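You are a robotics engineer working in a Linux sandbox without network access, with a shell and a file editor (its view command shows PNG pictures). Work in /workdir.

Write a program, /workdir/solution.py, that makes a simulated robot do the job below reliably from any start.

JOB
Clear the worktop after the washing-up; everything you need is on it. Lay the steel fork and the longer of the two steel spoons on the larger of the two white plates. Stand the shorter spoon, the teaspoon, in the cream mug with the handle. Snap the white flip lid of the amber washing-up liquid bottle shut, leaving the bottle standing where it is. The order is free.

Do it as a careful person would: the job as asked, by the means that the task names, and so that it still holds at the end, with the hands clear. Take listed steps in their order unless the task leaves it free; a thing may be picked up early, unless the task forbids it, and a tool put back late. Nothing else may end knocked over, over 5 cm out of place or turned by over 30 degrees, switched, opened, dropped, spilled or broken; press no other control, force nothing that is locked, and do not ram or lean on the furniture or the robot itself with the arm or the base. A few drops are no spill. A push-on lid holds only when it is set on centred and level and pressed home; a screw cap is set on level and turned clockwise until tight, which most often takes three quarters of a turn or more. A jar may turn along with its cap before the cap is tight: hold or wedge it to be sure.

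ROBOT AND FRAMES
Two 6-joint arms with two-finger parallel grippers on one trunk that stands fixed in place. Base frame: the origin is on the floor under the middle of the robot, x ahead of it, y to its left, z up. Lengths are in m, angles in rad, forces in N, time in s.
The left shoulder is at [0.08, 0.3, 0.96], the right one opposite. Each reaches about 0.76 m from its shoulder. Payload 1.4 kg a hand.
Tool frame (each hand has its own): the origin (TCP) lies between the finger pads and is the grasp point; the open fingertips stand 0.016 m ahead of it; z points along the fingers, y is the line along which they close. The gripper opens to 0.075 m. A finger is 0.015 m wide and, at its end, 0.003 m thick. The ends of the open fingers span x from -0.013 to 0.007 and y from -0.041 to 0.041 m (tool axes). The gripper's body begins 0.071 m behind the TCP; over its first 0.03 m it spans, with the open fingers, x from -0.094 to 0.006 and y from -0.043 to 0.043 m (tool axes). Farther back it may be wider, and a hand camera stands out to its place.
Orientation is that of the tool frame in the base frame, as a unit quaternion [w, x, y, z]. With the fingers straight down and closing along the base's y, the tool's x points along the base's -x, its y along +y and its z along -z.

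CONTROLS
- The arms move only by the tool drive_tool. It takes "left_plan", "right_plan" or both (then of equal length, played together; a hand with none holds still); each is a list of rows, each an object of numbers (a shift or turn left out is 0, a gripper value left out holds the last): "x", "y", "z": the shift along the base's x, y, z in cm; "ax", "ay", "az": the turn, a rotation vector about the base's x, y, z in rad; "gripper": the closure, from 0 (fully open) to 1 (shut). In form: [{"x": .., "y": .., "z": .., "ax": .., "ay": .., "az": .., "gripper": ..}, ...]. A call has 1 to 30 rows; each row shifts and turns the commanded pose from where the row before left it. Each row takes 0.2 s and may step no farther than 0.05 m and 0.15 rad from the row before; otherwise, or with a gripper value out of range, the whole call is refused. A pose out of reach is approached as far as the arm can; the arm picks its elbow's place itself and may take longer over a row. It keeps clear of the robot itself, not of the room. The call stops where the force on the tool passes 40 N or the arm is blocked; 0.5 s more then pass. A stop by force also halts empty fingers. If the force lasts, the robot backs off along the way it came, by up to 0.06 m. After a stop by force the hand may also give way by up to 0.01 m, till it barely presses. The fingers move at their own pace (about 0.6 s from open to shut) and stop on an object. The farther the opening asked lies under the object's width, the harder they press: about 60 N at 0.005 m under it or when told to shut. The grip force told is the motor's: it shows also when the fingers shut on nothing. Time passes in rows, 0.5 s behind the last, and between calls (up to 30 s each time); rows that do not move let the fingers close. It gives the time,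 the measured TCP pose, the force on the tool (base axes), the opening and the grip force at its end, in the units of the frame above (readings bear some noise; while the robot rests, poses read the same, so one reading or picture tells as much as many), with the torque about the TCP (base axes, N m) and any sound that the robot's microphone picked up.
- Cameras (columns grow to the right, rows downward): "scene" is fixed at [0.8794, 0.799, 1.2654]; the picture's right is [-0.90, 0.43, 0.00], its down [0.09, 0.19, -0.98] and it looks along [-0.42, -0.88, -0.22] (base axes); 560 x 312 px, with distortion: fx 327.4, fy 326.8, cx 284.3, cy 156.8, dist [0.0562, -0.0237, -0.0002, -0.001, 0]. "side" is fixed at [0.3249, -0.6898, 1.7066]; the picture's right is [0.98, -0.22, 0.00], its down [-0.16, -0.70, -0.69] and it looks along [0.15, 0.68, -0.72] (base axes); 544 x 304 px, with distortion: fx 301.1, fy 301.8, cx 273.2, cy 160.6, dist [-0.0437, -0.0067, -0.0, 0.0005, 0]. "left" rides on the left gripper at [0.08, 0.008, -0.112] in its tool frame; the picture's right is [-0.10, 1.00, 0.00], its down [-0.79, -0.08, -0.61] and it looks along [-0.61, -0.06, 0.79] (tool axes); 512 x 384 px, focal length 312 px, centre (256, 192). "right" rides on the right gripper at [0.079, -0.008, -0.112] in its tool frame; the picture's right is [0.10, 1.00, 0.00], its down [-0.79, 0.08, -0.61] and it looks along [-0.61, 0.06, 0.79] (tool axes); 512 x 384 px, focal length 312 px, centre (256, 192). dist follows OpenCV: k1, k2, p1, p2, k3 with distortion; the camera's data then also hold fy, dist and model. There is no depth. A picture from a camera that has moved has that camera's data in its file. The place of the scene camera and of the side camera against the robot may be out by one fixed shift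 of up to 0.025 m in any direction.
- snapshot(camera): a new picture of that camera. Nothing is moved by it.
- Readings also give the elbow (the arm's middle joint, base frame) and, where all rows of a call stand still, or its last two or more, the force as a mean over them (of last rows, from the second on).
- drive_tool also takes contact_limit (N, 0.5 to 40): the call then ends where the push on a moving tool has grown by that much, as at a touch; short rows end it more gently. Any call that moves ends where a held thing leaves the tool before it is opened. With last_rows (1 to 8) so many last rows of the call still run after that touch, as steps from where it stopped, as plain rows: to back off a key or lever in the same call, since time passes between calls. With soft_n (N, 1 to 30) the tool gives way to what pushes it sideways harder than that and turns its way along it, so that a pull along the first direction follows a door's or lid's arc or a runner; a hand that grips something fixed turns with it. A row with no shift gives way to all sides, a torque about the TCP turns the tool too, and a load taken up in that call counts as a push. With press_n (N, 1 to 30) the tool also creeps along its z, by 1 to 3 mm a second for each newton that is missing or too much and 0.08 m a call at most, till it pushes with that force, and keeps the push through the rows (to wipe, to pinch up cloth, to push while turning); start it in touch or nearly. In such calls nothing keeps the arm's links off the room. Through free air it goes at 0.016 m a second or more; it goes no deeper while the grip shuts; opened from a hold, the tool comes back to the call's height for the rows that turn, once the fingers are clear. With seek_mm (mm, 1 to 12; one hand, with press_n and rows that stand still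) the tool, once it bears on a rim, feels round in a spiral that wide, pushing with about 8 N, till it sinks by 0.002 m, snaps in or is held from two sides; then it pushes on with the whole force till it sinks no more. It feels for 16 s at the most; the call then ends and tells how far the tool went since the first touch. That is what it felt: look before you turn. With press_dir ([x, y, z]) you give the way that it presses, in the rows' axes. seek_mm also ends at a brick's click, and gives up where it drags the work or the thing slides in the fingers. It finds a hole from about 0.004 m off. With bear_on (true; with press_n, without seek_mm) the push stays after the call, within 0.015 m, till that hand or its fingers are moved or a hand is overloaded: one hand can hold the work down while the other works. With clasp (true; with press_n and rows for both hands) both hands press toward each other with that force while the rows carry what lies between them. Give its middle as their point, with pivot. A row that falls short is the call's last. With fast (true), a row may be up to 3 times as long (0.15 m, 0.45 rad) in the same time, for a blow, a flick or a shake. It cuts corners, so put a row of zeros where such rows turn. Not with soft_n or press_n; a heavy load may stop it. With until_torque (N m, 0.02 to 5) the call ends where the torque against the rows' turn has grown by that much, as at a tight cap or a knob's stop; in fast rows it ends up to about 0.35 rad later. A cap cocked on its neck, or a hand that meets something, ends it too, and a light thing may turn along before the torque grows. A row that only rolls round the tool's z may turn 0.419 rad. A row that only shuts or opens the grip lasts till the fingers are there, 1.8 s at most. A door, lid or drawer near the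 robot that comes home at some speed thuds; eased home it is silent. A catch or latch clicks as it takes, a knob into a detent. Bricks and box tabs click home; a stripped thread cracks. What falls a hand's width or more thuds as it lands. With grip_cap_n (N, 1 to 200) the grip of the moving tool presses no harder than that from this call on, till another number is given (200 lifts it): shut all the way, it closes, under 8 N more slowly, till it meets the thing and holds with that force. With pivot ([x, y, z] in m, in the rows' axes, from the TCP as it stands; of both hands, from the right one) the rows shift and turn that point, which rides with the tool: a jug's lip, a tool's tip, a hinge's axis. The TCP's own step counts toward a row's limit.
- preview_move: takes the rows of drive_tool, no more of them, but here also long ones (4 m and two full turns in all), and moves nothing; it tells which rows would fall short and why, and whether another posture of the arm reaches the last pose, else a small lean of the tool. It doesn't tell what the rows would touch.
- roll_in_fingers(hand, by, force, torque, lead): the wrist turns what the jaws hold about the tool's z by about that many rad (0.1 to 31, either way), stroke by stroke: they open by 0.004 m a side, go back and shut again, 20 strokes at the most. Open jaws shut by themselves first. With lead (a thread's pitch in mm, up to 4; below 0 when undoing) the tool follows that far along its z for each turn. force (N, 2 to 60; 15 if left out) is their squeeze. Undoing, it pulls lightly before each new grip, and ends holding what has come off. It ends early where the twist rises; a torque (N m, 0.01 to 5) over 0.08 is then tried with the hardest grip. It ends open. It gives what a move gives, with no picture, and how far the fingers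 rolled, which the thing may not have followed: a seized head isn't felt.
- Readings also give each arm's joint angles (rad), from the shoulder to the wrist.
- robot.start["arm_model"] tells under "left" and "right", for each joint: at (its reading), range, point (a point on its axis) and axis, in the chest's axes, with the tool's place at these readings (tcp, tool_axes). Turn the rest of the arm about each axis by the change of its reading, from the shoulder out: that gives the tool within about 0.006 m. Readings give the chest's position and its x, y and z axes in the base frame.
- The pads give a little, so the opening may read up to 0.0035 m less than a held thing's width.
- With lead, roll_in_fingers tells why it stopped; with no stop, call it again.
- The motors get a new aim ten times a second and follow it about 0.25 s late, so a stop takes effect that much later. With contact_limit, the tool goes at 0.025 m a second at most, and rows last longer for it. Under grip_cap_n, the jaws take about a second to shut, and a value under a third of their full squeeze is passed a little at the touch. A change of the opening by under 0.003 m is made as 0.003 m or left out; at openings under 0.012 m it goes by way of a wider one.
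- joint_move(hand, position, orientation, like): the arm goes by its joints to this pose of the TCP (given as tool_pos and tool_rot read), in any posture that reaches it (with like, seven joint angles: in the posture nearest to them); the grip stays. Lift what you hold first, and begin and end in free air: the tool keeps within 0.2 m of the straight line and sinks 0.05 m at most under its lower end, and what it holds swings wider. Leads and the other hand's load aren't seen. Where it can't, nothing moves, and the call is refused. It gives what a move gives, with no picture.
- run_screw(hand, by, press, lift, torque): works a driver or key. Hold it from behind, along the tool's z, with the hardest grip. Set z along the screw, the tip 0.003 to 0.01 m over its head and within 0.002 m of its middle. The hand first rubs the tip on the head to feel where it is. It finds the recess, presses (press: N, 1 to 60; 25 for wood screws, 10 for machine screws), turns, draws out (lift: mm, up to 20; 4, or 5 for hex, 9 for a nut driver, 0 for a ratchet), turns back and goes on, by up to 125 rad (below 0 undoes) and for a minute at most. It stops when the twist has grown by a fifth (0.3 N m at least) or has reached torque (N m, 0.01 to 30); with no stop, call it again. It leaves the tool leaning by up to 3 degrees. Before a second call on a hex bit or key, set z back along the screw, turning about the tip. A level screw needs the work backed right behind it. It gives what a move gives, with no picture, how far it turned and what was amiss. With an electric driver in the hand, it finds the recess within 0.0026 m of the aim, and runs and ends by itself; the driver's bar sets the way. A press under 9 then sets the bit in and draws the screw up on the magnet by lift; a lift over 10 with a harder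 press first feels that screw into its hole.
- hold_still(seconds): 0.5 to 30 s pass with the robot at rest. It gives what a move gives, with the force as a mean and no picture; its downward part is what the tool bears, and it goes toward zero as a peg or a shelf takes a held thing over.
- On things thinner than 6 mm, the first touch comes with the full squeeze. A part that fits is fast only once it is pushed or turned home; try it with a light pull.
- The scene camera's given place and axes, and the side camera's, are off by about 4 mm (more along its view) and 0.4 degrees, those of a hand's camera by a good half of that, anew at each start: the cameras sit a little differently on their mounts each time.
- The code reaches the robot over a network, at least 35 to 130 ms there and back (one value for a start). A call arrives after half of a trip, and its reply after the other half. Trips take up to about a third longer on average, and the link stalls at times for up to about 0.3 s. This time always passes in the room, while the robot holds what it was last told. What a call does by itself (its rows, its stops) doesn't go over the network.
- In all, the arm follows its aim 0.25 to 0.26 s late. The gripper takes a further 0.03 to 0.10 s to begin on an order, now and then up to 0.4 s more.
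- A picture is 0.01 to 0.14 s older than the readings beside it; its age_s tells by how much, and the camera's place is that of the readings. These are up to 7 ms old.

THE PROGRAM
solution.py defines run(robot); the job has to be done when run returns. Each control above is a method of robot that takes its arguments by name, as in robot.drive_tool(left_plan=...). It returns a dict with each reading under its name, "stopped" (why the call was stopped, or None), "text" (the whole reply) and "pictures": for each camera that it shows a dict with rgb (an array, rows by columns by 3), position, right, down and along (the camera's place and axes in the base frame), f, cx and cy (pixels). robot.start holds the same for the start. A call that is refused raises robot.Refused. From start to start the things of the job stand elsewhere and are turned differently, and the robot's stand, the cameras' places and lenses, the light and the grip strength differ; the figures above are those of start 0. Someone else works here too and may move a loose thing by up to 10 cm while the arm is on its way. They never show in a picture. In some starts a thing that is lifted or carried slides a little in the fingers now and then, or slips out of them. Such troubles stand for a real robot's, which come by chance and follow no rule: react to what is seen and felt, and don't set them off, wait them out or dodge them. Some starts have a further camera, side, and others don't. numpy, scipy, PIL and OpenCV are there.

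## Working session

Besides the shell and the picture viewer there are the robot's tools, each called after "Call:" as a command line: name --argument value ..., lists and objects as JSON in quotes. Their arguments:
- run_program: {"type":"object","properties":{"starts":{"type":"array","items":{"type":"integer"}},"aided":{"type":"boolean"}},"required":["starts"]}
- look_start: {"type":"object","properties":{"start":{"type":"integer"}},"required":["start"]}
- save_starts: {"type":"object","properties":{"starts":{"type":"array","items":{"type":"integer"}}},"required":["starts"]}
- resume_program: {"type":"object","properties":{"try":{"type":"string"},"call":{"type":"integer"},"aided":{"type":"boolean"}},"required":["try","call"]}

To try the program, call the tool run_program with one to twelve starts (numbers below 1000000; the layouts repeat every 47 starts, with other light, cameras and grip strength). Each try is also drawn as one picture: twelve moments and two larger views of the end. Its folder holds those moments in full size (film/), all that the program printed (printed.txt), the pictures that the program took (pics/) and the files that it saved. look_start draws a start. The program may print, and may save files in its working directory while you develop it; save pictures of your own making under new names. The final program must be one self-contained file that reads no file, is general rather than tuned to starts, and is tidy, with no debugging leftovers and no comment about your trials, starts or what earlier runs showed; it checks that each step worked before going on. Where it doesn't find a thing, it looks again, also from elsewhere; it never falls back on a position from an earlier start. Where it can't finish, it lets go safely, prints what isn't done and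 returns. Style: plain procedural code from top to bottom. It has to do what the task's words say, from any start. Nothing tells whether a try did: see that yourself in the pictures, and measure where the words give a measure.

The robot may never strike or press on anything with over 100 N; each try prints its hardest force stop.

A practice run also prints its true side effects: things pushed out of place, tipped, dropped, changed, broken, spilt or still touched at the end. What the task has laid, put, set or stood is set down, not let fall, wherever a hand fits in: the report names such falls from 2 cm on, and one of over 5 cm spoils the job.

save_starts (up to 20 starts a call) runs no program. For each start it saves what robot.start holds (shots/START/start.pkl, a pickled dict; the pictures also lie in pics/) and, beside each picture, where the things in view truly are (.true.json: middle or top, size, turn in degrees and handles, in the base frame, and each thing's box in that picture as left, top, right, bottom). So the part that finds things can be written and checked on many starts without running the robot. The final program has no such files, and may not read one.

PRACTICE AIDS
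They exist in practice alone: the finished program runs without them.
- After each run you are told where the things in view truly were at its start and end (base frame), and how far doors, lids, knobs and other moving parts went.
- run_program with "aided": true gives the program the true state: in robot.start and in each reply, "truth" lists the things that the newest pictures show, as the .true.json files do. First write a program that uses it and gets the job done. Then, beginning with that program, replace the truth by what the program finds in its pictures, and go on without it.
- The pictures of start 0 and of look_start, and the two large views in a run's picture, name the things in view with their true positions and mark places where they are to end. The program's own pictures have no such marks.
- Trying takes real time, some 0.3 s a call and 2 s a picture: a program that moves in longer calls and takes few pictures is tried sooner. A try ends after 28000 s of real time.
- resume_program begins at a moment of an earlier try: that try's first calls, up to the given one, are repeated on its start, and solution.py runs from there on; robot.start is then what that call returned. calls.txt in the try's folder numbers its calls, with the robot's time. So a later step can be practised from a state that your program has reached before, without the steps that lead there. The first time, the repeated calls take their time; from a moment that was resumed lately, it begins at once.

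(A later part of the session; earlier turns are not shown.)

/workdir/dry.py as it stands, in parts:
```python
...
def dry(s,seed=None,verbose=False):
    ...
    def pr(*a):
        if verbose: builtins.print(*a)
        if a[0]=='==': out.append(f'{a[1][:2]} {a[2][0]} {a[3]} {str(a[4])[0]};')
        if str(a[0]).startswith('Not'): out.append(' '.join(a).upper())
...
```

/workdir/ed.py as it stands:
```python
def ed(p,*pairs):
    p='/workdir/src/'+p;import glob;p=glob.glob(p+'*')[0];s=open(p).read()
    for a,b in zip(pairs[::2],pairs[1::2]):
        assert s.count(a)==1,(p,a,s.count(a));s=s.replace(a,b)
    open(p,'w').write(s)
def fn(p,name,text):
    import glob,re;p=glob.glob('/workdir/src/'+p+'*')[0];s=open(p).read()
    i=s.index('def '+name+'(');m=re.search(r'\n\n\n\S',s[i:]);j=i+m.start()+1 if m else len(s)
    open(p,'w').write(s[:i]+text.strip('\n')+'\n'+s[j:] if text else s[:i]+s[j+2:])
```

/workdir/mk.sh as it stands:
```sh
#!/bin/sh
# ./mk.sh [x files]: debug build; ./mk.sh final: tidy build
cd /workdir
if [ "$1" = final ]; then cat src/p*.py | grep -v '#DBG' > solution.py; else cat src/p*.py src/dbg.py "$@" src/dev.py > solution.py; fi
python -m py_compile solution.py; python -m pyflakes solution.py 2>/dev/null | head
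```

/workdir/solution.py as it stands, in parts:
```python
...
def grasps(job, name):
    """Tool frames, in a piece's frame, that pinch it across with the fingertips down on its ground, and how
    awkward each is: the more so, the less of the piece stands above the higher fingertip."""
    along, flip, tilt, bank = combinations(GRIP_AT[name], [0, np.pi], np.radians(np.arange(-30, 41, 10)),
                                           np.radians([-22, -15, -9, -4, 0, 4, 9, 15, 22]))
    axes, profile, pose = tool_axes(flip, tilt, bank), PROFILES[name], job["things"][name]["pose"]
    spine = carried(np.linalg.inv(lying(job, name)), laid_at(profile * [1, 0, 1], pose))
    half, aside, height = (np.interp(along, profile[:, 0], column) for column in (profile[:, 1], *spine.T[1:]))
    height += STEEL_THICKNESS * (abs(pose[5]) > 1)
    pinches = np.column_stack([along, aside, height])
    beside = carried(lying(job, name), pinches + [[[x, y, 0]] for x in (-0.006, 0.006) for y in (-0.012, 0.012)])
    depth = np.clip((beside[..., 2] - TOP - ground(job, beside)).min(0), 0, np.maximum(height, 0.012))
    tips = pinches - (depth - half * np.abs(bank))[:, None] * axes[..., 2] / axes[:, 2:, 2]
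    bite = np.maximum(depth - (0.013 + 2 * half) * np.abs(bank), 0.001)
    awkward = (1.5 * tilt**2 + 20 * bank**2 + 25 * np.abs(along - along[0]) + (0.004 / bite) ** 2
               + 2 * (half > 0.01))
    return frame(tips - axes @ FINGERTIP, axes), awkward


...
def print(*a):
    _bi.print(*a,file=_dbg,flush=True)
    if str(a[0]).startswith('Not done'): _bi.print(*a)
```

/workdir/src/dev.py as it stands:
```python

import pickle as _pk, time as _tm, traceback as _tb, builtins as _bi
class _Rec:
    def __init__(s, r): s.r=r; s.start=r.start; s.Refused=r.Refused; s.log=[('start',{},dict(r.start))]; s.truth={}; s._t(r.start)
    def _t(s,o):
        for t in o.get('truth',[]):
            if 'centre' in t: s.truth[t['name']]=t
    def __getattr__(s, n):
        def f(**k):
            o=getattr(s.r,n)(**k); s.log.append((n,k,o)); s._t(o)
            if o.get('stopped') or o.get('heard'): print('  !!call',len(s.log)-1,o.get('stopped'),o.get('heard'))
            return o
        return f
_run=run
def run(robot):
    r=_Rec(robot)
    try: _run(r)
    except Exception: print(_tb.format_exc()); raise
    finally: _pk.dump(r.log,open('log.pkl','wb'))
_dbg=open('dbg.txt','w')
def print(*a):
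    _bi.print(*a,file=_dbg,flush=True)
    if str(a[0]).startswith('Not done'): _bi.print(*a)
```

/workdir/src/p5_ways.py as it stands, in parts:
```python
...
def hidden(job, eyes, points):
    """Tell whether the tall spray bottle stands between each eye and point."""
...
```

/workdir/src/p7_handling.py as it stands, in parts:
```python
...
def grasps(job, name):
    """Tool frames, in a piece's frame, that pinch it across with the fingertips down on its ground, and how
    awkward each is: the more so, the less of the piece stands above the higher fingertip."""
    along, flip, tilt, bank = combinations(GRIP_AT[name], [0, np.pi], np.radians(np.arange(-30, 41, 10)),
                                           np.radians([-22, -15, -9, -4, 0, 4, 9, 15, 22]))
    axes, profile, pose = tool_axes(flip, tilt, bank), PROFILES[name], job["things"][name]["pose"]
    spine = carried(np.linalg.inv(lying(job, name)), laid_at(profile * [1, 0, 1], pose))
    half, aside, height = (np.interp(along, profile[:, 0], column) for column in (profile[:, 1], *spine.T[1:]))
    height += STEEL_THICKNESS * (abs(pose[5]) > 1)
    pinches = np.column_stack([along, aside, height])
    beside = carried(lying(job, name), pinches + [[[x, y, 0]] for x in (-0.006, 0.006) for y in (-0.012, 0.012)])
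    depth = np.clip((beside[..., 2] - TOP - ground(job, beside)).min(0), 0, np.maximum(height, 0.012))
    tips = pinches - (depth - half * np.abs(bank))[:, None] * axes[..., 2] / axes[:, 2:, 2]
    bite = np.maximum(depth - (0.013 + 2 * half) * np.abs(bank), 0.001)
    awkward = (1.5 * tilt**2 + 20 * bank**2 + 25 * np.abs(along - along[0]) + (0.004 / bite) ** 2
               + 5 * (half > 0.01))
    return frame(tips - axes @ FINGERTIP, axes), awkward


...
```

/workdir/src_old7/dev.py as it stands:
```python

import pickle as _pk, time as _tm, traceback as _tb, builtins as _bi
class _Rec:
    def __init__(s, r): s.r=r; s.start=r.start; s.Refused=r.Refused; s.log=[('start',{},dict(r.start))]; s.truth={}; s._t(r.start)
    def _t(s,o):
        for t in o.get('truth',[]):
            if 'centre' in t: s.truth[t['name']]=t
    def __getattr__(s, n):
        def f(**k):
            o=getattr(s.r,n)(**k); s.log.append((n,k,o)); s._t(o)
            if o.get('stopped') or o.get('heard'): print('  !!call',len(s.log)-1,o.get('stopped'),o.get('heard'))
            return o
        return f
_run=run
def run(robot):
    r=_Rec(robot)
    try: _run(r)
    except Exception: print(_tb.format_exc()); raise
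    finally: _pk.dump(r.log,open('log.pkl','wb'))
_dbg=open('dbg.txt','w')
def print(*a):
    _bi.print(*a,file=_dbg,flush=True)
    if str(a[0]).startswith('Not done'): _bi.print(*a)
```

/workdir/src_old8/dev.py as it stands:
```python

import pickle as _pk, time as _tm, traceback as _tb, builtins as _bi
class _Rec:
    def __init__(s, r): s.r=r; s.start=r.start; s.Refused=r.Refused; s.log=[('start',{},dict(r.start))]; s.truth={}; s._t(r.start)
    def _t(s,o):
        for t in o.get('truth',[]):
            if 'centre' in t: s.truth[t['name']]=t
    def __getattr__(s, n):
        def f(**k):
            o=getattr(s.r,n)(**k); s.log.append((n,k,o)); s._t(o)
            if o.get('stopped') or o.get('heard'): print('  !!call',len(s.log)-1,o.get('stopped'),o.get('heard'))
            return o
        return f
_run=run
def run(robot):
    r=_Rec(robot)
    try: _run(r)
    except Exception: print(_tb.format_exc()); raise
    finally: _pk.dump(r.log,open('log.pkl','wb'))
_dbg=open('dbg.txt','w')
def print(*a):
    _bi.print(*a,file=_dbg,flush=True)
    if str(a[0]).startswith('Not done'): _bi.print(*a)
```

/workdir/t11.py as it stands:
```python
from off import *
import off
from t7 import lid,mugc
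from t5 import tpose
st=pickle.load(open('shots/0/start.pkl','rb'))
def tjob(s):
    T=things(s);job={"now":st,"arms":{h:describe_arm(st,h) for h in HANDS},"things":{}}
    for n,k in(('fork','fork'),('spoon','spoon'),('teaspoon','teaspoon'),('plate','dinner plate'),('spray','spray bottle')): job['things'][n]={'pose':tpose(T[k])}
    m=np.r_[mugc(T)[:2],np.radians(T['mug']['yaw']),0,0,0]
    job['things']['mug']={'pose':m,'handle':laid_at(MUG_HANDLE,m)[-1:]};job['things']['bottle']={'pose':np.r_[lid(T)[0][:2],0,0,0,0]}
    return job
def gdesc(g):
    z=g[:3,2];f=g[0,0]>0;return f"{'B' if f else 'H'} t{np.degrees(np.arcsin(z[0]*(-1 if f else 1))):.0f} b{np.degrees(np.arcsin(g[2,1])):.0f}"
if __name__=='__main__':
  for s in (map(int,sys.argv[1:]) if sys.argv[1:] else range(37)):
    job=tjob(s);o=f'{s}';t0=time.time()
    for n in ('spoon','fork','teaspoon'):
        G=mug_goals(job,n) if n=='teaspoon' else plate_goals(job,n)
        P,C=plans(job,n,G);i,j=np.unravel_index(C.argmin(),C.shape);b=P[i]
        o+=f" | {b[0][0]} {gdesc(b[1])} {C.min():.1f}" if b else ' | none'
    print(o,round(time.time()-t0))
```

```bash
cd /workdir && export OMP_NUM_THREADS=1 OPENBLAS_NUM_THREADS=1 && python - <<'E'
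from ed import *
ed('p7','+ 2 * (half > 0.01))','+ 5 * (half > 0.01))')
E
sed -i "s/out.append(f'{a\[1\]\[:2\]} {a\[2\]\[0\]} {a\[3\]} {str(a\[4\])\[0\]};')/out.append(f'{a[1][:2]} {a[2][0]} {a[3]} {str(a[4])[0]};')/" dry.py
(timeout 570 python dry.py $(seq 0 2 46) > d1.txt 2>&1 & timeout 570 python dry.py $(seq 1 2 45) > d2.txt 2>&1; wait); cat d1.txt d2.txt | wc -l; cat d1.txt d2.txt | grep -E "SKEW|NO|LIMIT|Error|Trace"
```

```text
47
```

```bash
cd /workdir && export OMP_NUM_THREADS=1 OPENBLAS_NUM_THREADS=1 && ./mk.sh && (nohup python dry.py -r7 $(seq 0 46) > d3.txt 2>&1 &)
```

```text
(no output)
```

Call:
run_program --starts '[85,86,87,88,89,93,140,162]'

```text
start 85: the program ran to its end; ended at 404 s after 208 calls; force stops 0; side effects: none; picture: runs/045_start85/film.png
truly, at the start (base frame, m): fork middle [0.475, 0.451, 0.911], turned -90.0 degrees; dinner plate middle [0.45, 0.217, 0.912], turned -90.0 degrees; spoon middle [0.356, 0.539, 0.909], turned -83.0 degrees; teaspoon middle [0.466, 0.002, 0.907], turned 139.0 degrees; mug top [0.502, -0.214, 0.907], turned 178.0 degrees; flip lid of the washing-up liquid middle [0.665, 0.157, 1.113], turned to 70.0 degrees (shut 0.0, open 150.0); spray bottle middle [0.45, 0.653, 1.035], turned -90.0 degrees; spray bottle trigger middle [0.45, 0.689, 1.125], turned to -0.0 degrees (shut 0.0, open 20.0); mug middle [0.484, -0.213, 0.947], turned 178.0 degrees
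truly, at the end (base frame, m): fork middle [0.438, 0.237, 0.922], turned -135.0 degrees; dinner plate middle [0.45, 0.218, 0.912], turned -90.0 degrees; spoon middle [0.469, 0.21, 0.921], turned -137.0 degrees; teaspoon middle [0.516, -0.225, 0.969], turned 140.0 degrees; mug top [0.502, -0.214, 0.907], turned 178.0 degrees; flip lid of the washing-up liquid middle [0.679, 0.163, 1.101], turned to -0.0 degrees (shut 0.0, open 150.0); spray bottle middle [0.45, 0.653, 1.035], turned -90.0 degrees; mug middle [0.484, -0.213, 0.947], turned 178.0 degrees; spray bottle trigger middle [0.45, 0.689, 1.125], turned to -0.0 degrees (shut 0.0, open 20.0)
truly, parts that move: flip lid of the washing-up liquid turns from 0 (shut) to 150 (open) degrees: 70 at the start, -0 to 70 on the way, -0 at the end; spray bottle trigger turns from 0 (shut) to 20 (open) degrees: -0 at the start, -0 to -0 on the way, -0 at the end; tank lid turns from 0 (shut) to 160 (open) degrees: 141.2 at the start, 141.2 to 141.2 on the way, 141.2 at the end; top drawer unit drawer slides from 0 (shut) to 665 (open) mm: 0 at the start, 0 to 0 on the way, 0 at the end; middle cupboard drawer slides from 0 (shut) to 665 (open) mm: 0 at the start, 0 to 0 on the way, 0 at the end

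start 86: the program ran to its end; ended at 492 s after 255 calls; force stops 0; side effects: none; picture: runs/045_start86/film.png
truly, at the start (base frame, m): fork middle [0.482, 0.185, 0.911], turned -176.0 degrees; dinner plate middle [0.471, -0.021, 0.912], turned -168.0 degrees; spoon middle [0.396, 0.316, 0.909], turned -66.0 degrees; teaspoon middle [0.42, -0.367, 0.907], turned 42.0 degrees; mug top [0.449, -0.491, 0.907], turned -85.0 degrees; flip lid of the washing-up liquid middle [0.719, -0.068, 1.113], turned to 70.0 degrees (shut 0.0, open 150.0); spray bottle middle [0.5, 0.403, 1.035], turned -90.0 degrees; mug middle [0.451, -0.509, 0.947], turned -85.0 degrees; spray bottle trigger middle [0.5, 0.439, 1.125], turned to -0.0 degrees (shut 0.0, open 20.0); middle cupboard drawer middle [0.675, -0.37, 0.777], slid to 0.0 (shut 0.0, open 0.665); top drawer unit drawer middle [0.675, 0.19, 0.777], slid to 0.0 (shut 0.0, open 0.665); side plate middle [0.71, 0.355, 0.91], turned -90.0 degrees
truly, at the end (base frame, m): fork middle [0.486, -0.011, 0.922], turned 134.0 degrees; dinner plate middle [0.471, -0.021, 0.912], turned -168.0 degrees; spoon middle [0.443, -0.031, 0.921], turned -43.0 degrees; teaspoon middle [0.45, -0.514, 0.972], turned 102.0 degrees; mug top [0.449, -0.491, 0.907], turned -85.0 degrees; flip lid of the washing-up liquid middle [0.721, -0.053, 1.101], turned to -0.0 degrees (shut 0.0, open 150.0); mug middle [0.451, -0.509, 0.947], turned -85.0 degrees; spray bottle middle [0.5, 0.403, 1.035], turned -90.0 degrees; spray bottle trigger middle [0.5, 0.439, 1.125], turned to -0.0 degrees (shut 0.0, open 20.0)
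truly, parts that move: flip lid of the washing-up liquid turns from 0 (shut) to 150 (open) degrees: 70 at the start, -0 to 70 on the way, -0 at the end; spray bottle trigger turns from 0 (shut) to 20 (open) degrees: -0 at the start, -0 to -0 on the way, -0 at the end; middle cupboard drawer slides from 0 (shut) to 665 (open) mm: 0 at the start, 0 to 0 on the way, 0 at the end; top drawer unit drawer slides from 0 (shut) to 665 (open) mm: 0 at the start, 0 to 0 on the way, 0 at the end; second drawer unit drawer slides from 0 (shut) to 665 (open) mm: 0 at the start, 0 to 0 on the way, 0 at the end

start 87: the program ran to its end; ended at 387 s after 198 calls; force stops 0; side effects: none; picture: runs/045_start87/film.png
truly, at the start (base frame, m): fork middle [0.525, 0.301, 0.911], turned -90.0 degrees; dinner plate middle [0.5, 0.067, 0.912], turned -90.0 degrees; spoon middle [0.425, 0.334, 0.909], turned -62.0 degrees; teaspoon middle [0.495, -0.146, 0.907], turned -55.0 degrees; flip lid of the washing-up liquid middle [0.71, 0.035, 1.113], turned to 70.0 degrees (shut 0.0, open 150.0); mug middle [0.568, -0.339, 0.947], turned 12.0 degrees; spray bottle middle [0.5, 0.503, 1.035], turned -90.0 degrees; top drawer unit drawer middle [0.675, 0.29, 0.777], slid to 0.0 (shut 0.0, open 0.665); middle cupboard drawer middle [0.675, -0.27, 0.777], slid to 0.0 (shut 0.0, open 0.665); side plate middle [0.71, 0.455, 0.91], turned -90.0 degrees; sponge middle [0.71, 0.14, 0.916]; second drawer unit drawer middle [0.675, 0.29, 0.633], slid to 0.0 (shut 0.0, open 0.665)
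truly, at the end (base frame, m): fork middle [0.521, 0.065, 0.923], turned -104.0 degrees; dinner plate middle [0.5, 0.067, 0.912], turned -90.0 degrees; spoon middle [0.477, 0.087, 0.921], turned -103.0 degrees; teaspoon middle [0.565, -0.331, 0.969], turned -139.0 degrees; mug top [0.551, -0.343, 0.907], turned 12.0 degrees; flip lid of the washing-up liquid middle [0.725, 0.032, 1.101], turned to -0.0 degrees (shut 0.0, open 150.0); spray bottle middle [0.5, 0.503, 1.035], turned -90.0 degrees; mug middle [0.568, -0.339, 0.947], turned 12.0 degrees
truly, parts that move: flip lid of the washing-up liquid turns from 0 (shut) to 150 (open) degrees: 70 at the start, -0 to 70 on the way, -0 at the end; top drawer unit drawer slides from 0 (shut) to 665 (open) mm: 0 at the start, 0 to 0 on the way, 0 at the end; middle cupboard drawer slides from 0 (shut) to 665 (open) mm: 0 at the start, 0 to 0 on the way, 0 at the end; second drawer unit drawer slides from 0 (shut) to 665 (open) mm: 0 at the start, 0 to 0 on the way, 0 at the end; spray bottle trigger turns from 0 (shut) to 20 (open) degrees: -0 at the start, -0 to -0 on the way, -0 at the end; tank lid turns from 0 (shut) to 160 (open) degrees: 141.2 at the start, 141.2 to 141.2 on the way, 141.2 at the end

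start 88: the program ran to its end; ended at 428 s after 221 calls; force stops 0; side effects: none; picture: runs/045_start88/film.png
truly, at the start (base frame, m): fork middle [0.525, 0.201, 0.911], turned -90.0 degrees; dinner plate middle [0.486, -0.056, 0.912], turned -5.0 degrees; spoon middle [0.424, 0.217, 0.909], turned 79.0 degrees; teaspoon middle [0.439, -0.344, 0.907], turned 111.0 degrees; mug top [0.559, -0.487, 0.907], turned -143.0 degrees; flip lid of the washing-up liquid middle [0.719, -0.078, 1.113], turned to 70.0 degrees (shut 0.0, open 150.0); spray bottle middle [0.5, 0.403, 1.035], turned -90.0 degrees; mug middle [0.545, -0.498, 0.947], turned -143.0 degrees; spray bottle trigger middle [0.5, 0.439, 1.125], turned to -0.0 degrees (shut 0.0, open 20.0); middle cupboard drawer middle [0.675, -0.37, 0.777], slid to 0.0 (shut 0.0, open 0.665); top drawer unit drawer middle [0.675, 0.19, 0.777], slid to 0.0 (shut 0.0, open 0.665); side plate middle [0.71, 0.355, 0.91], turned -90.0 degrees
truly, at the end (base frame, m): fork middle [0.49, -0.037, 0.922], turned 178.0 degrees; dinner plate middle [0.486, -0.056, 0.912], turned -5.0 degrees; spoon middle [0.481, -0.093, 0.926], turned -14.0 degrees; teaspoon middle [0.575, -0.501, 0.97], turned 137.0 degrees; mug top [0.559, -0.487, 0.907], turned -143.0 degrees; flip lid of the washing-up liquid middle [0.704, -0.083, 1.101], turned to -0.0 degrees (shut 0.0, open 150.0); spray bottle middle [0.5, 0.403, 1.035], turned -90.0 degrees; spray bottle trigger middle [0.5, 0.439, 1.125], turned to -0.0 degrees (shut 0.0, open 20.0); mug middle [0.545, -0.498, 0.947], turned -143.0 degrees
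truly, parts that move: flip lid of the washing-up liquid turns from 0 (shut) to 150 (open) degrees: 70 at the start, -0 to 70 on the way, -0 at the end; spray bottle trigger turns from 0 (shut) to 20 (open) degrees: -0 at the start, -0 to -0 on the way, -0 at the end; middle cupboard drawer slides from 0 (shut) to 665 (open) mm: 0 at the start, 0 to 0 on the way, 0 at the end; top drawer unit drawer slides from 0 (shut) to 665 (open) mm: 0 at the start, 0 to 0 on the way, 0 at the end; tank lid turns from 0 (shut) to 160 (open) degrees: 141.2 at the start, 141.2 to 141.2 on the way, 141.2 at the end

start 89: the program ran to its end; ended at 541 s after 280 calls; force stops 0; side effects: none; picture: runs/045_start89/film.png
truly, at the start (base frame, m): fork middle [0.567, 0.355, 0.911], turned -83.0 degrees; dinner plate middle [0.5, 0.067, 0.912], turned -90.0 degrees; spoon middle [0.441, 0.292, 0.909], turned 141.0 degrees; teaspoon middle [0.484, -0.19, 0.907], turned -149.0 degrees; mug top [0.502, -0.325, 0.907], turned -83.0 degrees; flip lid of the washing-up liquid middle [0.703, -0.025, 1.113], turned to 70.0 degrees (shut 0.0, open 150.0); mug middle [0.504, -0.343, 0.947], turned -83.0 degrees; spray bottle middle [0.5, 0.503, 1.035], turned -90.0 degrees; middle cupboard drawer middle [0.675, -0.27, 0.777], slid to 0.0 (shut 0.0, open 0.665); top drawer unit drawer middle [0.675, 0.29, 0.777], slid to 0.0 (shut 0.0, open 0.665); spray bottle trigger middle [0.5, 0.539, 1.125], turned to -0.0 degrees (shut 0.0, open 20.0); side plate middle [0.71, 0.455, 0.91], turned -90.0 degrees; sponge middle [0.71, 0.14, 0.916]; second drawer unit drawer middle [0.675, 0.29, 0.633], slid to 0.0 (shut 0.0, open 0.665)
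truly, at the end (base frame, m): fork middle [0.518, 0.049, 0.923], turned -150.0 degrees; dinner plate middle [0.5, 0.068, 0.912], turned -90.0 degrees; spoon middle [0.506, 0.093, 0.921], turned -160.0 degrees; teaspoon middle [0.521, -0.342, 0.972], turned 139.0 degrees; mug top [0.502, -0.325, 0.907], turned -83.0 degrees; flip lid of the washing-up liquid middle [0.691, -0.034, 1.101], turned to -0.0 degrees (shut 0.0, open 150.0); spray bottle middle [0.5, 0.503, 1.035], turned -90.0 degrees; spray bottle trigger middle [0.5, 0.539, 1.125], turned to -0.0 degrees (shut 0.0, open 20.0); mug middle [0.504, -0.343, 0.947], turned -83.0 degrees
truly, parts that move: flip lid of the washing-up liquid turns from 0 (shut) to 150 (open) degrees: 70 at the start, -0 to 70 on the way, -0 at the end; middle cupboard drawer slides from 0 (shut) to 665 (open) mm: 0 at the start, 0 to 0 on the way, 0 at the end; top drawer unit drawer slides from 0 (shut) to 665 (open) mm: 0 at the start, 0 to 0 on the way, 0 at the end; spray bottle trigger turns from 0 (shut) to 20 (open) degrees: -0 at the start, -0 to -0 on the way, -0 at the end; second drawer unit drawer slides from 0 (shut) to 665 (open) mm: 0 at the start, 0 to 0 on the way, 0 at the end; tank lid turns from 0 (shut) to 160 (open) degrees: 141.2 at the start, 141.2 to 141.2 on the way, 141.2 at the end

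start 93: the program ran to its end; ended at 402 s after 211 calls; force stops 0; side effects: none; picture: runs/045_start93/film.png
truly, at the start (base frame, m): fork middle [0.572, 0.267, 0.911], turned -87.0 degrees; dinner plate middle [0.5, -0.033, 0.912], turned -90.0 degrees; spoon middle [0.411, 0.201, 0.909], turned 137.0 degrees; teaspoon middle [0.507, -0.298, 0.907], turned 37.0 degrees; mug top [0.517, -0.473, 0.907], turned 121.0 degrees; flip lid of the washing-up liquid middle [0.741, -0.154, 1.113], turned to 70.0 degrees (shut 0.0, open 150.0); mug middle [0.508, -0.458, 0.947], turned 121.0 degrees; spray bottle middle [0.5, 0.403, 1.035], turned -90.0 degrees; spray bottle trigger middle [0.5, 0.439, 1.125], turned to -0.0 degrees (shut 0.0, open 20.0); middle cupboard drawer middle [0.675, -0.37, 0.777], slid to 0.0 (shut 0.0, open 0.665); top drawer unit drawer middle [0.675, 0.19, 0.777], slid to 0.0 (shut 0.0, open 0.665); side plate middle [0.71, 0.355, 0.91], turned -90.0 degrees
truly, at the end (base frame, m): fork middle [0.507, -0.004, 0.923], turned 177.0 degrees; dinner plate middle [0.5, -0.033, 0.912], turned -90.0 degrees; spoon middle [0.498, -0.054, 0.924], turned -178.0 degrees; teaspoon middle [0.533, -0.457, 0.972], turned -141.0 degrees; mug top [0.517, -0.473, 0.907], turned 121.0 degrees; flip lid of the washing-up liquid middle [0.743, -0.139, 1.101], turned to -0.0 degrees (shut 0.0, open 150.0); spray bottle middle [0.5, 0.403, 1.035], turned -90.0 degrees; spray bottle trigger middle [0.5, 0.439, 1.125], turned to -0.0 degrees (shut 0.0, open 20.0); mug middle [0.508, -0.458, 0.947], turned 121.0 degrees
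truly, parts that move: flip lid of the washing-up liquid turns from 0 (shut) to 150 (open) degrees: 70 at the start, -0 to 70 on the way, -0 at the end; spray bottle trigger turns from 0 (shut) to 20 (open) degrees: -0 at the start, -0 to -0 on the way, -0 at the end; middle cupboard drawer slides from 0 (shut) to 665 (open) mm: 0 at the start, 0 to 0 on the way, 0 at the end; top drawer unit drawer slides from 0 (shut) to 665 (open) mm: 0 at the start, 0 to 0 on the way, 0 at the end; second drawer unit drawer slides from 0 (shut) to 665 (open) mm: 0 at the start, 0 to 0 on the way, 0 at the end; tank lid turns from 0 (shut) to 160 (open) degrees: 141.2 at the start, 141.2 to 141.2 on the way, 141.2 at the end

start 140: the program ran to its end; ended at 419 s after 222 calls; force stops 0; side effects: none; picture: runs/045_start140/film.png
truly, at the start (base frame, m): fork middle [0.572, 0.267, 0.911], turned -87.0 degrees; dinner plate middle [0.5, -0.033, 0.912], turned -90.0 degrees; spoon middle [0.411, 0.201, 0.909], turned 137.0 degrees; teaspoon middle [0.507, -0.298, 0.907], turned 37.0 degrees; mug top [0.517, -0.473, 0.907], turned 121.0 degrees; flip lid of the washing-up liquid middle [0.741, -0.154, 1.113], turned to 70.0 degrees (shut 0.0, open 150.0); mug middle [0.508, -0.458, 0.947], turned 121.0 degrees; spray bottle middle [0.5, 0.403, 1.035], turned -90.0 degrees; spray bottle trigger middle [0.5, 0.439, 1.125], turned to -0.0 degrees (shut 0.0, open 20.0); middle cupboard drawer middle [0.675, -0.37, 0.777], slid to 0.0 (shut 0.0, open 0.665); top drawer unit drawer middle [0.675, 0.19, 0.777], slid to 0.0 (shut 0.0, open 0.665); side plate middle [0.71, 0.355, 0.91], turned -90.0 degrees
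truly, at the end (base frame, m): fork middle [0.499, -0.05, 0.923], turned 179.0 degrees; dinner plate middle [0.5, -0.032, 0.912], turned -90.0 degrees; spoon middle [0.507, -0.001, 0.926], turned 165.0 degrees; teaspoon middle [0.535, -0.453, 0.974], turned -143.0 degrees; mug top [0.517, -0.473, 0.907], turned 121.0 degrees; flip lid of the washing-up liquid middle [0.743, -0.139, 1.101], turned to -0.0 degrees (shut 0.0, open 150.0); spray bottle middle [0.5, 0.403, 1.035], turned -90.0 degrees; spray bottle trigger middle [0.5, 0.439, 1.125], turned to -0.0 degrees (shut 0.0, open 20.0); mug middle [0.508, -0.458, 0.947], turned 121.0 degrees
truly, parts that move: flip lid of the washing-up liquid turns from 0 (shut) to 150 (open) degrees: 70 at the start, -0 to 70 on the way, -0 at the end; spray bottle trigger turns from 0 (shut) to 20 (open) degrees: -0 at the start, -0 to -0 on the way, -0 at the end; middle cupboard drawer slides from 0 (shut) to 665 (open) mm: 0 at the start, 0 to 0 on the way, 0 at the end; top drawer unit drawer slides from 0 (shut) to 665 (open) mm: 0 at the start, 0 to 0 on the way, 0 at the end; second drawer unit drawer slides from 0 (shut) to 665 (open) mm: 0 at the start, 0 to 0 on the way, 0 at the end; tank lid turns from 0 (shut) to 160 (open) degrees: 141.2 at the start, 141.2 to 141.2 on the way, 141.2 at the end

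start 162: the program ran to its end; ended at 375 s after 195 calls; force stops 0; side effects: none; picture: runs/045_start162/film.png
truly, at the start (base frame, m): fork middle [0.571, 0.288, 0.911], turned -93.0 degrees; dinner plate middle [0.5, -0.033, 0.912], turned -90.0 degrees; spoon middle [0.385, 0.275, 0.909], turned 91.0 degrees; teaspoon middle [0.418, -0.256, 0.907], turned 128.0 degrees; mug top [0.486, -0.413, 0.907], turned 19.0 degrees; flip lid of the washing-up liquid middle [0.704, -0.094, 1.113], turned to 70.0 degrees (shut 0.0, open 150.0); mug middle [0.503, -0.407, 0.947], turned 19.0 degrees; spray bottle middle [0.5, 0.403, 1.035], turned -90.0 degrees; spray bottle trigger middle [0.5, 0.439, 1.125], turned to -0.0 degrees (shut 0.0, open 20.0); middle cupboard drawer middle [0.675, -0.37, 0.777], slid to 0.0 (shut 0.0, open 0.665); top drawer unit drawer middle [0.675, 0.19, 0.777], slid to 0.0 (shut 0.0, open 0.665); side plate middle [0.71, 0.355, 0.91], turned -90.0 degrees
truly, at the end (base frame, m): fork middle [0.507, -0.052, 0.923], turned -167.0 degrees; dinner plate middle [0.5, -0.033, 0.912], turned -90.0 degrees; spoon middle [0.482, -0.011, 0.921], turned 12.0 degrees; teaspoon middle [0.5, -0.428, 0.97], turned 129.0 degrees; mug top [0.486, -0.413, 0.907], turned 19.0 degrees; flip lid of the washing-up liquid middle [0.698, -0.08, 1.101], turned to -0.0 degrees (shut 0.0, open 150.0); spray bottle middle [0.5, 0.403, 1.035], turned -90.0 degrees; mug middle [0.503, -0.407, 0.947], turned 19.0 degrees; spray bottle trigger middle [0.5, 0.439, 1.125], turned to -0.0 degrees (shut 0.0, open 20.0)
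truly, parts that move: flip lid of the washing-up liquid turns from 0 (shut) to 150 (open) degrees: 70 at the start, -0 to 70 on the way, -0 at the end; spray bottle trigger turns from 0 (shut) to 20 (open) degrees: -0 at the start, -0 to -0 on the way, -0 at the end; middle cupboard drawer slides from 0 (shut) to 665 (open) mm: 0 at the start, 0 to 0 on the way, 0 at the end; top drawer unit drawer slides from 0 (shut) to 665 (open) mm: 0 at the start, 0 to 0 on the way, 0 at the end
```

```bash
cd /workdir && cp solution.py debug_v3.py && python anom.py 45 | cut -c1-130; wc -l d3.txt; grep -E "SKEW|NO|LIMIT|Error|Trace" d3.txt | cut -c1-220
```

```text
## 045_start140
== fork left B t20 b-15 s4 plate
  !!call 87 stopped in row 8 (left hand): the held thing left the tool; the commanded pose is now the measured one None
  MISSED c87 tipz 47 err [ 0 1 47] [-0.1 -0.1 -0.4] F [-1. -0. -0.] w 0.0 37.6
  == fork left B t30 b-15 s4 plate
## 045_start162
## 045_start85
  == teaspoon left B t30 b0 s-12 None
  == teaspoon right B t-10 b0 s-17 mug
## 045_start86
  == teaspoon right H t0 b0 s-12 None
  confirm teaspoon v37 [-1 -1 0] seen 0.81 score 0.01
  MISSED c148 tipz 20 err [ 0 -1 20] [-0.2 -0.1 -0.3] F [-5. -0. 0.] w 0.0245 0.1
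  == teaspoon right H t0 b-9 s10 None
  == teaspoon right B t-10 b0 s-17 mug
  !!call 204 stopped in row 7 (right hand): the held thing left the tool; the commanded pose is now the measured one None
  MISSED c204 tipz 40 err [-1 -1 40] [0.4 0.2 0.2] F [ 0. -0. -1.] w 0.0 38.8
  == teaspoon right B t-10 b0 s-17 mug
## 045_start87
== teaspoon right B t-10 b-4 s-17 mug
  confirm teaspoon v37 [ 1 0 -10] seen 0.79 score 0.01
  MISSED c147 tipz 19 err [-5 3 19] [-0.1 0.1 0. ] F [4. 2. 2.] w 0.0246 0.0
  == teaspoon right B t-10 b0 s-17 mug
## 045_start88
  == teaspoon right H t-10 b0 s-11 None
  == teaspoon right B t-10 b0 s-25 mug
  confirm fork v50 [10 -4 42] seen 1.0 score 0.28
## 045_start89
== spoon left B t20 b0 s-11 plate
  confirm spoon v28 [2 5 0] seen 0.79 score 0.01
  note spoon [ 0.474 0.215 2.404 -0. 0. -0.124] 0.44 v29+3
  note spoon [ 0.475 0.214 2.412 -0. 0. -0.12 ] 0.42 v29+4
  note spoon [ 0.473 0.215 2.414 -0. 0. -0.06 ] 0.41 v29+5
  note spoon [ 0.475 0.216 2.407 -0. 0. -0.088] 0.41 v34+12
  == spoon left B t20 b0 s21 plate
  confirm spoon v49 [ 1 -1 0] seen 1.0 score 0.37
  lifted c162 tipz 41 err [18 51 -8] [0. 1.1 0.3] F [-1. -1. -3.] w 0.0052 54.8
== teaspoon right B t10 b0 s-28 mug
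  !!call 200 stopped in row 10 (right hand): the held thing left the tool; the commanded pose is now the measured one None
  over c200 tipz 157 err [ -2 103 -53] [-6.2 51. 37.6] F [-1. -0. -0.] w 0.0 38.0
  note teaspoon [ 0.591 -0.142 3.793 -0. 0. 0.32 ] 0.49 v59+3
  == teaspoon right B t30 b0 s-12 None
  confirm teaspoon v64 [-1 -1 21] seen 0.96 score 0.34
  note teaspoon [ 0.449 -0.149 2.131 -0.006 -0.03 3.142] 0.75 v65+3
  == teaspoon right B t10 b0 s-29 mug
## 045_start93
== spoon left B t40 b-4 s-11 plate
  confirm spoon v29 [ 0 0 -10] seen 0.93 score -0.0
  MISSED c121 tipz 15 err [-9 11 14] [0.2 0.4 0.3] F [-3. -1. -3.] w 0.0262 0.0
  == spoon left B t40 b-4 s-11 plate
  confirm spoon v34 [0 0 0] seen 0.93 score 0.32
47 d3.txt
27 fo l H t20 b0 s-14 p; sp l SKEW15 H t-20 b4 s24 N; sp l B t30 b0 s-10 p; te r H t10 b-4 s9 N; te r B t-10 b0 s-25 m;
```

```bash
cd /workdir && ./mk.sh final && cp solution.py final_v3.py && wc -l solution.py && awk 'length>120{print FILENAME": "FNR}' solution.py; grep -n "DBG\|print(\|open(\|pickle\|truth" solution.py; diff final_v2.py solution.py; python - <<'E'
import random,glob
used={int(d.split('start')[1].split('_')[0]) for d in glob.glob('runs/*_start*')}
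S=[]
while len(S)<10:
    s=random.randrange(1000,1000000)
    if s not in used and s%47 not in [t%47 for t in S]: S.append(s)
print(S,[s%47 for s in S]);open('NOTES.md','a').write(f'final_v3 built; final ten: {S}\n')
E
```

```text
1662 solution.py
1662:        print("Not done:" if step in job["to do"] else "Done:", outcome)
484a485,486
>     sights = rays(view, np.dstack(np.indices(rgb.shape[:2])[::-1]))
>     view["free"][hidden(job, view["place"], view["place"] + sights)] = 0
996a999,1010
> def hidden(job, eyes, points):
>     """Tell whether the tall spray bottle stands between each eye and point."""
>     ways = points - eyes
>     hits = np.zeros(ways.shape[:-1], bool)
>     for post in POSTS["spray"] if "spray" in job["things"] else []:
>         top = laid_at(np.array(post[:3]), job["things"]["spray"]["pose"]) - eyes
>         share = (top * ways)[..., :2].sum(-1) / (norm(ways[..., :2]) ** 2 + 1e-9)
>         away = top - np.clip(share, 0, 1)[..., None] * ways
>         hits |= (norm(away[..., :2]) < post[3]) & (0 < away[..., 2]) & (away[..., 2] < post[2])
>     return hits
> 
> 
998c1012,1013
<     """Take a picture that shows the points well, from another place than the other views."""
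---
>     """Take a picture that shows the points well, from another place than the other views.
>     To see behind the spray bottle, the hand may be twisted."""
1001c1016,1017
<     swing, reach, height, tilt = combinations(
---
>     twists = [0, -40, 40, -80, 80] if hidden(job, arm["points"][0], points).any() else [0]
>     tools = station(job, hand, *combinations(
1003,1004c1019
<         np.arange(0.1, 0.33, 0.035), np.arange(0, 85, 8))
<     tools = station(job, hand, swing, reach, height, tilt)
---
>         np.arange(0.1, 0.33, 0.035), np.arange(0, 85, 8), twists))
1008d1022
<     shown = sample(free, project(mounted, carried(np.linalg.inv(tools), points))).mean(-1) / 255
1009a1024,1025
>     framed = sample(free, project(mounted, carried(np.linalg.inv(tools), points))) / 255
>     shown = (framed * ~hidden(job, eyes[:, None], points)).mean(-1)
1173c1189
<                + 2 * (half > 0.01))
---
>                + 5 * (half > 0.01))
1176a1193,1203
> def askew(grasp, angle):
>     """Grasps turned about the upright through their pinch."""
>     pinch = parts(backed(grasp, -0.005))[0]
>     return frame(pinch, turn(angle * UP)) @ frame(-pinch) @ grasp
> 
> 
> def squared(grasp):
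>     """A grasp as it is once the shutting fingers have turned the piece square to them."""
>     return askew(grasp, np.arctan(grasp[0, 1] / grasp[1, 1]))
> 
> 
1178,1179c1205,1206
<     """How far the fingers open round a piece at a grasp."""
<     return 0.018 + 2 * np.interp(grasp[0, 3], *PROFILES[name].T[:2])
---
>     """How far the fingers open round a piece at each grasp."""
>     return 0.018 + 2 * np.interp(grasp[..., 0, 3], *PROFILES[name].T[:2]) + 0.03 * np.abs(grasp[..., 0, 1])
1239,1247c1266,1282
<     """Pairs of hand and grasp that can take a piece, and the cost of each for every goal."""
<     (choices, awkward), pairs, costs = grasps(job, name), [None], [goals[2] + np.inf]
<     piece = lying(job, name)
<     for hand in HANDS:
<         taking = awkward + np.concatenate([taking_costs(job, hand, name, piece @ some, opening(name, some.mean(0)))
<                                            for some in np.split(choices, len(GRIP_AT[name]))])
<         for k in np.argsort(taking)[:min(90, np.isfinite(taking).sum())]:
<             pairs.append((hand, choices[k]))
<             costs.append(taking[k] + goal_costs(job, hand, name, choices[k], goals, piece @ choices[k]))
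---
>     """Pairs of hand and grasp that can take a piece, and the cost of each for every goal.
>     Where no square grasp is handy, grasps askew are weighed too, if the piece has room to turn."""
>     (square, awkward), pairs, costs = grasps(job, name), [None], [goals[2] + np.inf]
>     piece, least = lying(job, name), np.inf
>     for skew in np.radians([0, -15, 15, -30, 30, -45, 45]):
>         choices, extra = askew(square, skew), 3 + 4 * abs(skew)
>         if least < extra + 2.5:
>             break
>         turning = extra + crowding(job, name, piece @ choices @ np.linalg.inv(square), (name,)) if skew else 0
>         for hand in HANDS:
>             taking = awkward + turning + np.concatenate([
>                 taking_costs(job, hand, name, piece @ some, opening(name, some).mean())
>                 for some in np.split(choices, len(GRIP_AT[name]))])
>             least = min(least, taking.min())
>             for k in np.argsort(taking)[:min(90, np.isfinite(taking).sum())]:
>                 pairs.append((hand, choices[k]))
>                 costs.append(taking[k] + goal_costs(job, hand, name, squared(choices[k]), goals, piece @ choices[k]))
1365c1400,1401
<     load, origin = (name, np.linalg.inv(grasp)), lying(job, name) @ grasp
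---
>     origin, grasp = lying(job, name) @ grasp, squared(grasp)
>     load = name, np.linalg.inv(grasp)
[967721, 905481, 776094, 8038, 717747, 622180, 976423, 5857, 684210, 22596] [38, 26, 30, 1, 10, 41, 45, 29, 31, 36]
```

Call:
run_program --starts '[967721,905481,776094,8038,717747]'

```text
start 967721: the program ran to its end; ended at 420 s after 208 calls; force stops 0; side effects: none; picture: runs/046_start967721/film.png
truly, at the start (base frame, m): fork middle [0.475, 0.451, 0.911], turned -90.0 degrees; dinner plate middle [0.45, 0.217, 0.912], turned -90.0 degrees; spoon middle [0.356, 0.539, 0.909], turned -83.0 degrees; teaspoon middle [0.466, 0.002, 0.907], turned 139.0 degrees; mug top [0.502, -0.214, 0.907], turned 178.0 degrees; flip lid of the washing-up liquid middle [0.665, 0.157, 1.113], turned to 70.0 degrees (shut 0.0, open 150.0); spray bottle middle [0.45, 0.653, 1.035], turned -90.0 degrees; spray bottle trigger middle [0.45, 0.689, 1.125], turned to -0.0 degrees (shut 0.0, open 20.0); mug middle [0.484, -0.213, 0.947], turned 178.0 degrees
truly, at the end (base frame, m): fork middle [0.433, 0.236, 0.923], turned -136.0 degrees; dinner plate middle [0.45, 0.217, 0.912], turned -90.0 degrees; spoon middle [0.472, 0.212, 0.921], turned -135.0 degrees; teaspoon middle [0.514, -0.229, 0.97], turned 130.0 degrees; mug top [0.502, -0.214, 0.907], turned 178.0 degrees; flip lid of the washing-up liquid middle [0.679, 0.163, 1.101], turned to -0.0 degrees (shut 0.0, open 150.0); spray bottle middle [0.45, 0.653, 1.035], turned -90.0 degrees; mug middle [0.484, -0.213, 0.947], turned 178.0 degrees; spray bottle trigger middle [0.45, 0.689, 1.125], turned to -0.0 degrees (shut 0.0, open 20.0)
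truly, parts that move: flip lid of the washing-up liquid turns from 0 (shut) to 150 (open) degrees: 70 at the start, -0 to 70 on the way, -0 at the end; spray bottle trigger turns from 0 (shut) to 20 (open) degrees: -0 at the start, -0 to -0 on the way, -0 at the end; tank lid turns from 0 (shut) to 160 (open) degrees: 141.2 at the start, 141.2 to 141.2 on the way, 141.2 at the end; top drawer unit drawer slides from 0 (shut) to 665 (open) mm: 0 at the start, 0 to 0 on the way, 0 at the end; middle cupboard drawer slides from 0 (shut) to 665 (open) mm: 0 at the start, 0 to 0 on the way, 0 at the end
Done: lid shut
Done: fork on the plate
Done: spoon on the plate
Done: teaspoon in the mug

start 905481: the program ran to its end; ended at 356 s after 179 calls; force stops 0; side effects: none; picture: runs/046_start905481/film.png
truly, at the start (base frame, m): fork middle [0.407, 0.234, 0.911], turned 112.0 degrees; dinner plate middle [0.5, -0.033, 0.912], turned -90.0 degrees; spoon middle [0.499, 0.235, 0.909], turned 97.0 degrees; teaspoon middle [0.516, -0.263, 0.907], turned 35.0 degrees; flip lid of the washing-up liquid middle [0.737, -0.121, 1.113], turned to 70.0 degrees (shut 0.0, open 150.0); spray bottle middle [0.5, 0.403, 1.035], turned -90.0 degrees; mug middle [0.503, -0.472, 0.947], turned -113.0 degrees; spray bottle trigger middle [0.5, 0.439, 1.125], turned to -0.0 degrees (shut 0.0, open 20.0); middle cupboard drawer middle [0.675, -0.37, 0.777], slid to 0.0 (shut 0.0, open 0.665); top drawer unit drawer middle [0.675, 0.19, 0.777], slid to 0.0 (shut 0.0, open 0.665); side plate middle [0.71, 0.355, 0.91], turned -90.0 degrees
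truly, at the end (base frame, m): fork middle [0.501, -0.054, 0.922], turned 165.0 degrees; dinner plate middle [0.5, -0.033, 0.912], turned -90.0 degrees; spoon middle [0.498, 0.016, 0.928], turned 12.0 degrees; teaspoon middle [0.511, -0.475, 0.97], turned 99.0 degrees; mug top [0.51, -0.455, 0.907], turned -113.0 degrees; flip lid of the washing-up liquid middle [0.752, -0.119, 1.101], turned to -0.0 degrees (shut 0.0, open 150.0); spray bottle middle [0.5, 0.403, 1.035], turned -90.0 degrees; spray bottle trigger middle [0.5, 0.439, 1.125], turned to -0.0 degrees (shut 0.0, open 20.0); mug middle [0.503, -0.472, 0.947], turned -113.0 degrees
truly, parts that move: flip lid of the washing-up liquid turns from 0 (shut) to 150 (open) degrees: 70 at the start, -0 to 70 on the way, -0 at the end; spray bottle trigger turns from 0 (shut) to 20 (open) degrees: -0 at the start, -0 to -0 on the way, -0 at the end; middle cupboard drawer slides from 0 (shut) to 665 (open) mm: 0 at the start, 0 to 0 on the way, 0 at the end; top drawer unit drawer slides from 0 (shut) to 665 (open) mm: 0 at the start, 0 to 0 on the way, 0 at the end; tank lid turns from 0 (shut) to 160 (open) degrees: 141.2 at the start, 141.2 to 141.2 on the way, 141.2 at the end
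Done: lid shut
Done: fork on the plate
Done: spoon on the plate
Done: teaspoon in the mug

start 776094: the program ran to its end; ended at 359 s after 177 calls; force stops 0; side effects: none; picture: runs/046_start776094/film.png
truly, at the start (base frame, m): fork middle [0.525, 0.351, 0.911], turned -90.0 degrees; dinner plate middle [0.5, 0.117, 0.912], turned -90.0 degrees; spoon middle [0.432, 0.42, 0.909], turned -86.0 degrees; teaspoon middle [0.396, -0.101, 0.907], turned -72.0 degrees; mug top [0.483, -0.266, 0.907], turned 171.0 degrees; flip lid of the washing-up liquid middle [0.734, 0.007, 1.113], turned to 70.0 degrees (shut 0.0, open 150.0); mug middle [0.465, -0.263, 0.947], turned 171.0 degrees; spray bottle middle [0.5, 0.553, 1.035], turned -90.0 degrees; spray bottle trigger middle [0.5, 0.589, 1.125], turned to -0.0 degrees (shut 0.0, open 20.0); middle cupboard drawer middle [0.675, -0.22, 0.777], slid to 0.0 (shut 0.0, open 0.665); side plate middle [0.71, 0.505, 0.91], turned -90.0 degrees; top drawer unit drawer middle [0.675, 0.34, 0.777], slid to 0.0 (shut 0.0, open 0.665)
truly, at the end (base frame, m): fork middle [0.519, 0.11, 0.923], turned -120.0 degrees; dinner plate middle [0.5, 0.117, 0.912], turned -90.0 degrees; spoon middle [0.483, 0.144, 0.921], turned -120.0 degrees; teaspoon middle [0.499, -0.253, 0.97], turned -143.0 degrees; mug top [0.483, -0.266, 0.907], turned 171.0 degrees; flip lid of the washing-up liquid middle [0.74, 0.021, 1.101], turned to -0.0 degrees (shut 0.0, open 150.0); mug middle [0.465, -0.263, 0.947], turned 171.0 degrees; spray bottle middle [0.5, 0.553, 1.035], turned -90.0 degrees; spray bottle trigger middle [0.5, 0.589, 1.125], turned to -0.0 degrees (shut 0.0, open 20.0)
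truly, parts that move: flip lid of the washing-up liquid turns from 0 (shut) to 150 (open) degrees: 70 at the start, -0 to 70 on the way, -0 at the end; spray bottle trigger turns from 0 (shut) to 20 (open) degrees: -0 at the start, -0 to -0 on the way, -0 at the end; middle cupboard drawer slides from 0 (shut) to 665 (open) mm: 0 at the start, 0 to 0 on the way, 0 at the end; top drawer unit drawer slides from 0 (shut) to 665 (open) mm: 0 at the start, 0 to 0 on the way, 0 at the end
Done: lid shut
Done: fork on the plate
Done: spoon on the plate
Done: teaspoon in the mug

start 8038: the program ran to its end; ended at 354 s after 181 calls; force stops 0; side effects: none; picture: runs/046_start8038/film.png
truly, at the start (base frame, m): fork middle [0.525, 0.251, 0.911], turned -90.0 degrees; dinner plate middle [0.5, 0.017, 0.912], turned -90.0 degrees; spoon middle [0.425, 0.271, 0.909], turned -89.0 degrees; teaspoon middle [0.423, -0.242, 0.907], turned -62.0 degrees; mug top [0.58, -0.36, 0.907], turned -111.0 degrees; flip lid of the washing-up liquid middle [0.741, -0.091, 1.113], turned to 70.0 degrees (shut 0.0, open 150.0); spray bottle middle [0.5, 0.453, 1.035], turned -90.0 degrees; mug middle [0.574, -0.377, 0.947], turned -111.0 degrees; spray bottle trigger middle [0.5, 0.489, 1.125], turned to -0.0 degrees (shut 0.0, open 20.0); middle cupboard drawer middle [0.675, -0.32, 0.777], slid to 0.0 (shut 0.0, open 0.665); top drawer unit drawer middle [0.675, 0.24, 0.777], slid to 0.0 (shut 0.0, open 0.665); side plate middle [0.71, 0.405, 0.91], turned -90.0 degrees
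truly, at the end (base frame, m): fork middle [0.479, 0.028, 0.923], turned -105.0 degrees; dinner plate middle [0.5, 0.017, 0.912], turned -90.0 degrees; spoon middle [0.523, 0.029, 0.921], turned -92.0 degrees; teaspoon middle [0.599, -0.356, 0.97], turned -174.0 degrees; mug top [0.58, -0.36, 0.907], turned -110.0 degrees; flip lid of the washing-up liquid middle [0.75, -0.079, 1.101], turned to -0.0 degrees (shut 0.0, open 150.0); spray bottle middle [0.5, 0.453, 1.035], turned -90.0 degrees; spray bottle trigger middle [0.5, 0.489, 1.125], turned to -0.0 degrees (shut 0.0, open 20.0); mug middle [0.574, -0.377, 0.947], turned -110.0 degrees
truly, parts that move: flip lid of the washing-up liquid turns from 0 (shut) to 150 (open) degrees: 70 at the start, -0 to 70 on the way, -0 at the end; spray bottle trigger turns from 0 (shut) to 20 (open) degrees: -0 at the start, -0 to -0 on the way, -0 at the end; middle cupboard drawer slides from 0 (shut) to 665 (open) mm: 0 at the start, 0 to 0 on the way, 0 at the end; top drawer unit drawer slides from 0 (shut) to 665 (open) mm: 0 at the start, 0 to 0 on the way, 0 at the end; tank lid turns from 0 (shut) to 160 (open) degrees: 141.2 at the start, 141.2 to 141.2 on the way, 141.2 at the end
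Done: lid shut
Done: fork on the plate
Done: spoon on the plate
Done: teaspoon in the mug

start 717747: the program ran to its end; ended at 401 s after 196 calls; force stops 0; side effects: none; picture: runs/046_start717747/film.png
truly, at the start (base frame, m): fork middle [0.525, 0.351, 0.911], turned -90.0 degrees; dinner plate middle [0.476, 0.101, 0.912], turned 180.0 degrees; spoon middle [0.404, 0.47, 0.909], turned 100.0 degrees; teaspoon middle [0.544, -0.121, 0.907], turned 58.0 degrees; mug top [0.43, -0.29, 0.907], turned 147.0 degrees; flip lid of the washing-up liquid middle [0.725, 0.043, 1.113], turned to 70.0 degrees (shut 0.0, open 150.0); mug middle [0.415, -0.28, 0.947], turned 147.0 degrees; spray bottle middle [0.5, 0.553, 1.035], turned -90.0 degrees; side plate middle [0.71, 0.505, 0.91], turned -90.0 degrees; middle cupboard drawer middle [0.675, -0.22, 0.777], slid to 0.0 (shut 0.0, open 0.665)
truly, at the end (base frame, m): fork middle [0.493, 0.088, 0.923], turned -135.0 degrees; dinner plate middle [0.476, 0.101, 0.912], turned 180.0 degrees; spoon middle [0.45, 0.112, 0.921], turned 40.0 degrees; teaspoon middle [0.439, -0.268, 0.972], turned -117.0 degrees; mug top [0.43, -0.29, 0.907], turned 147.0 degrees; flip lid of the washing-up liquid middle [0.712, 0.051, 1.101], turned to -0.0 degrees (shut 0.0, open 150.0); mug middle [0.415, -0.28, 0.947], turned 147.0 degrees; spray bottle middle [0.5, 0.553, 1.035], turned -90.0 degrees
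truly, parts that move: flip lid of the washing-up liquid turns from 0 (shut) to 150 (open) degrees: 70 at the start, -0 to 72.3 on the way, -0 at the end; middle cupboard drawer slides from 0 (shut) to 665 (open) mm: 0 at the start, 0 to 0 on the way, 0 at the end; spray bottle trigger turns from 0 (shut) to 20 (open) degrees: -0 at the start, -0 to -0 on the way, -0 at the end; top drawer unit drawer slides from 0 (shut) to 665 (open) mm: 0 at the start, 0 to 0 on the way, 0 at the end; second drawer unit drawer slides from 0 (shut) to 665 (open) mm: 0 at the start, 0 to 0 on the way, 0 at the end
Done: lid shut
Done: fork on the plate
Done: spoon on the plate
Done: teaspoon in the mug
```

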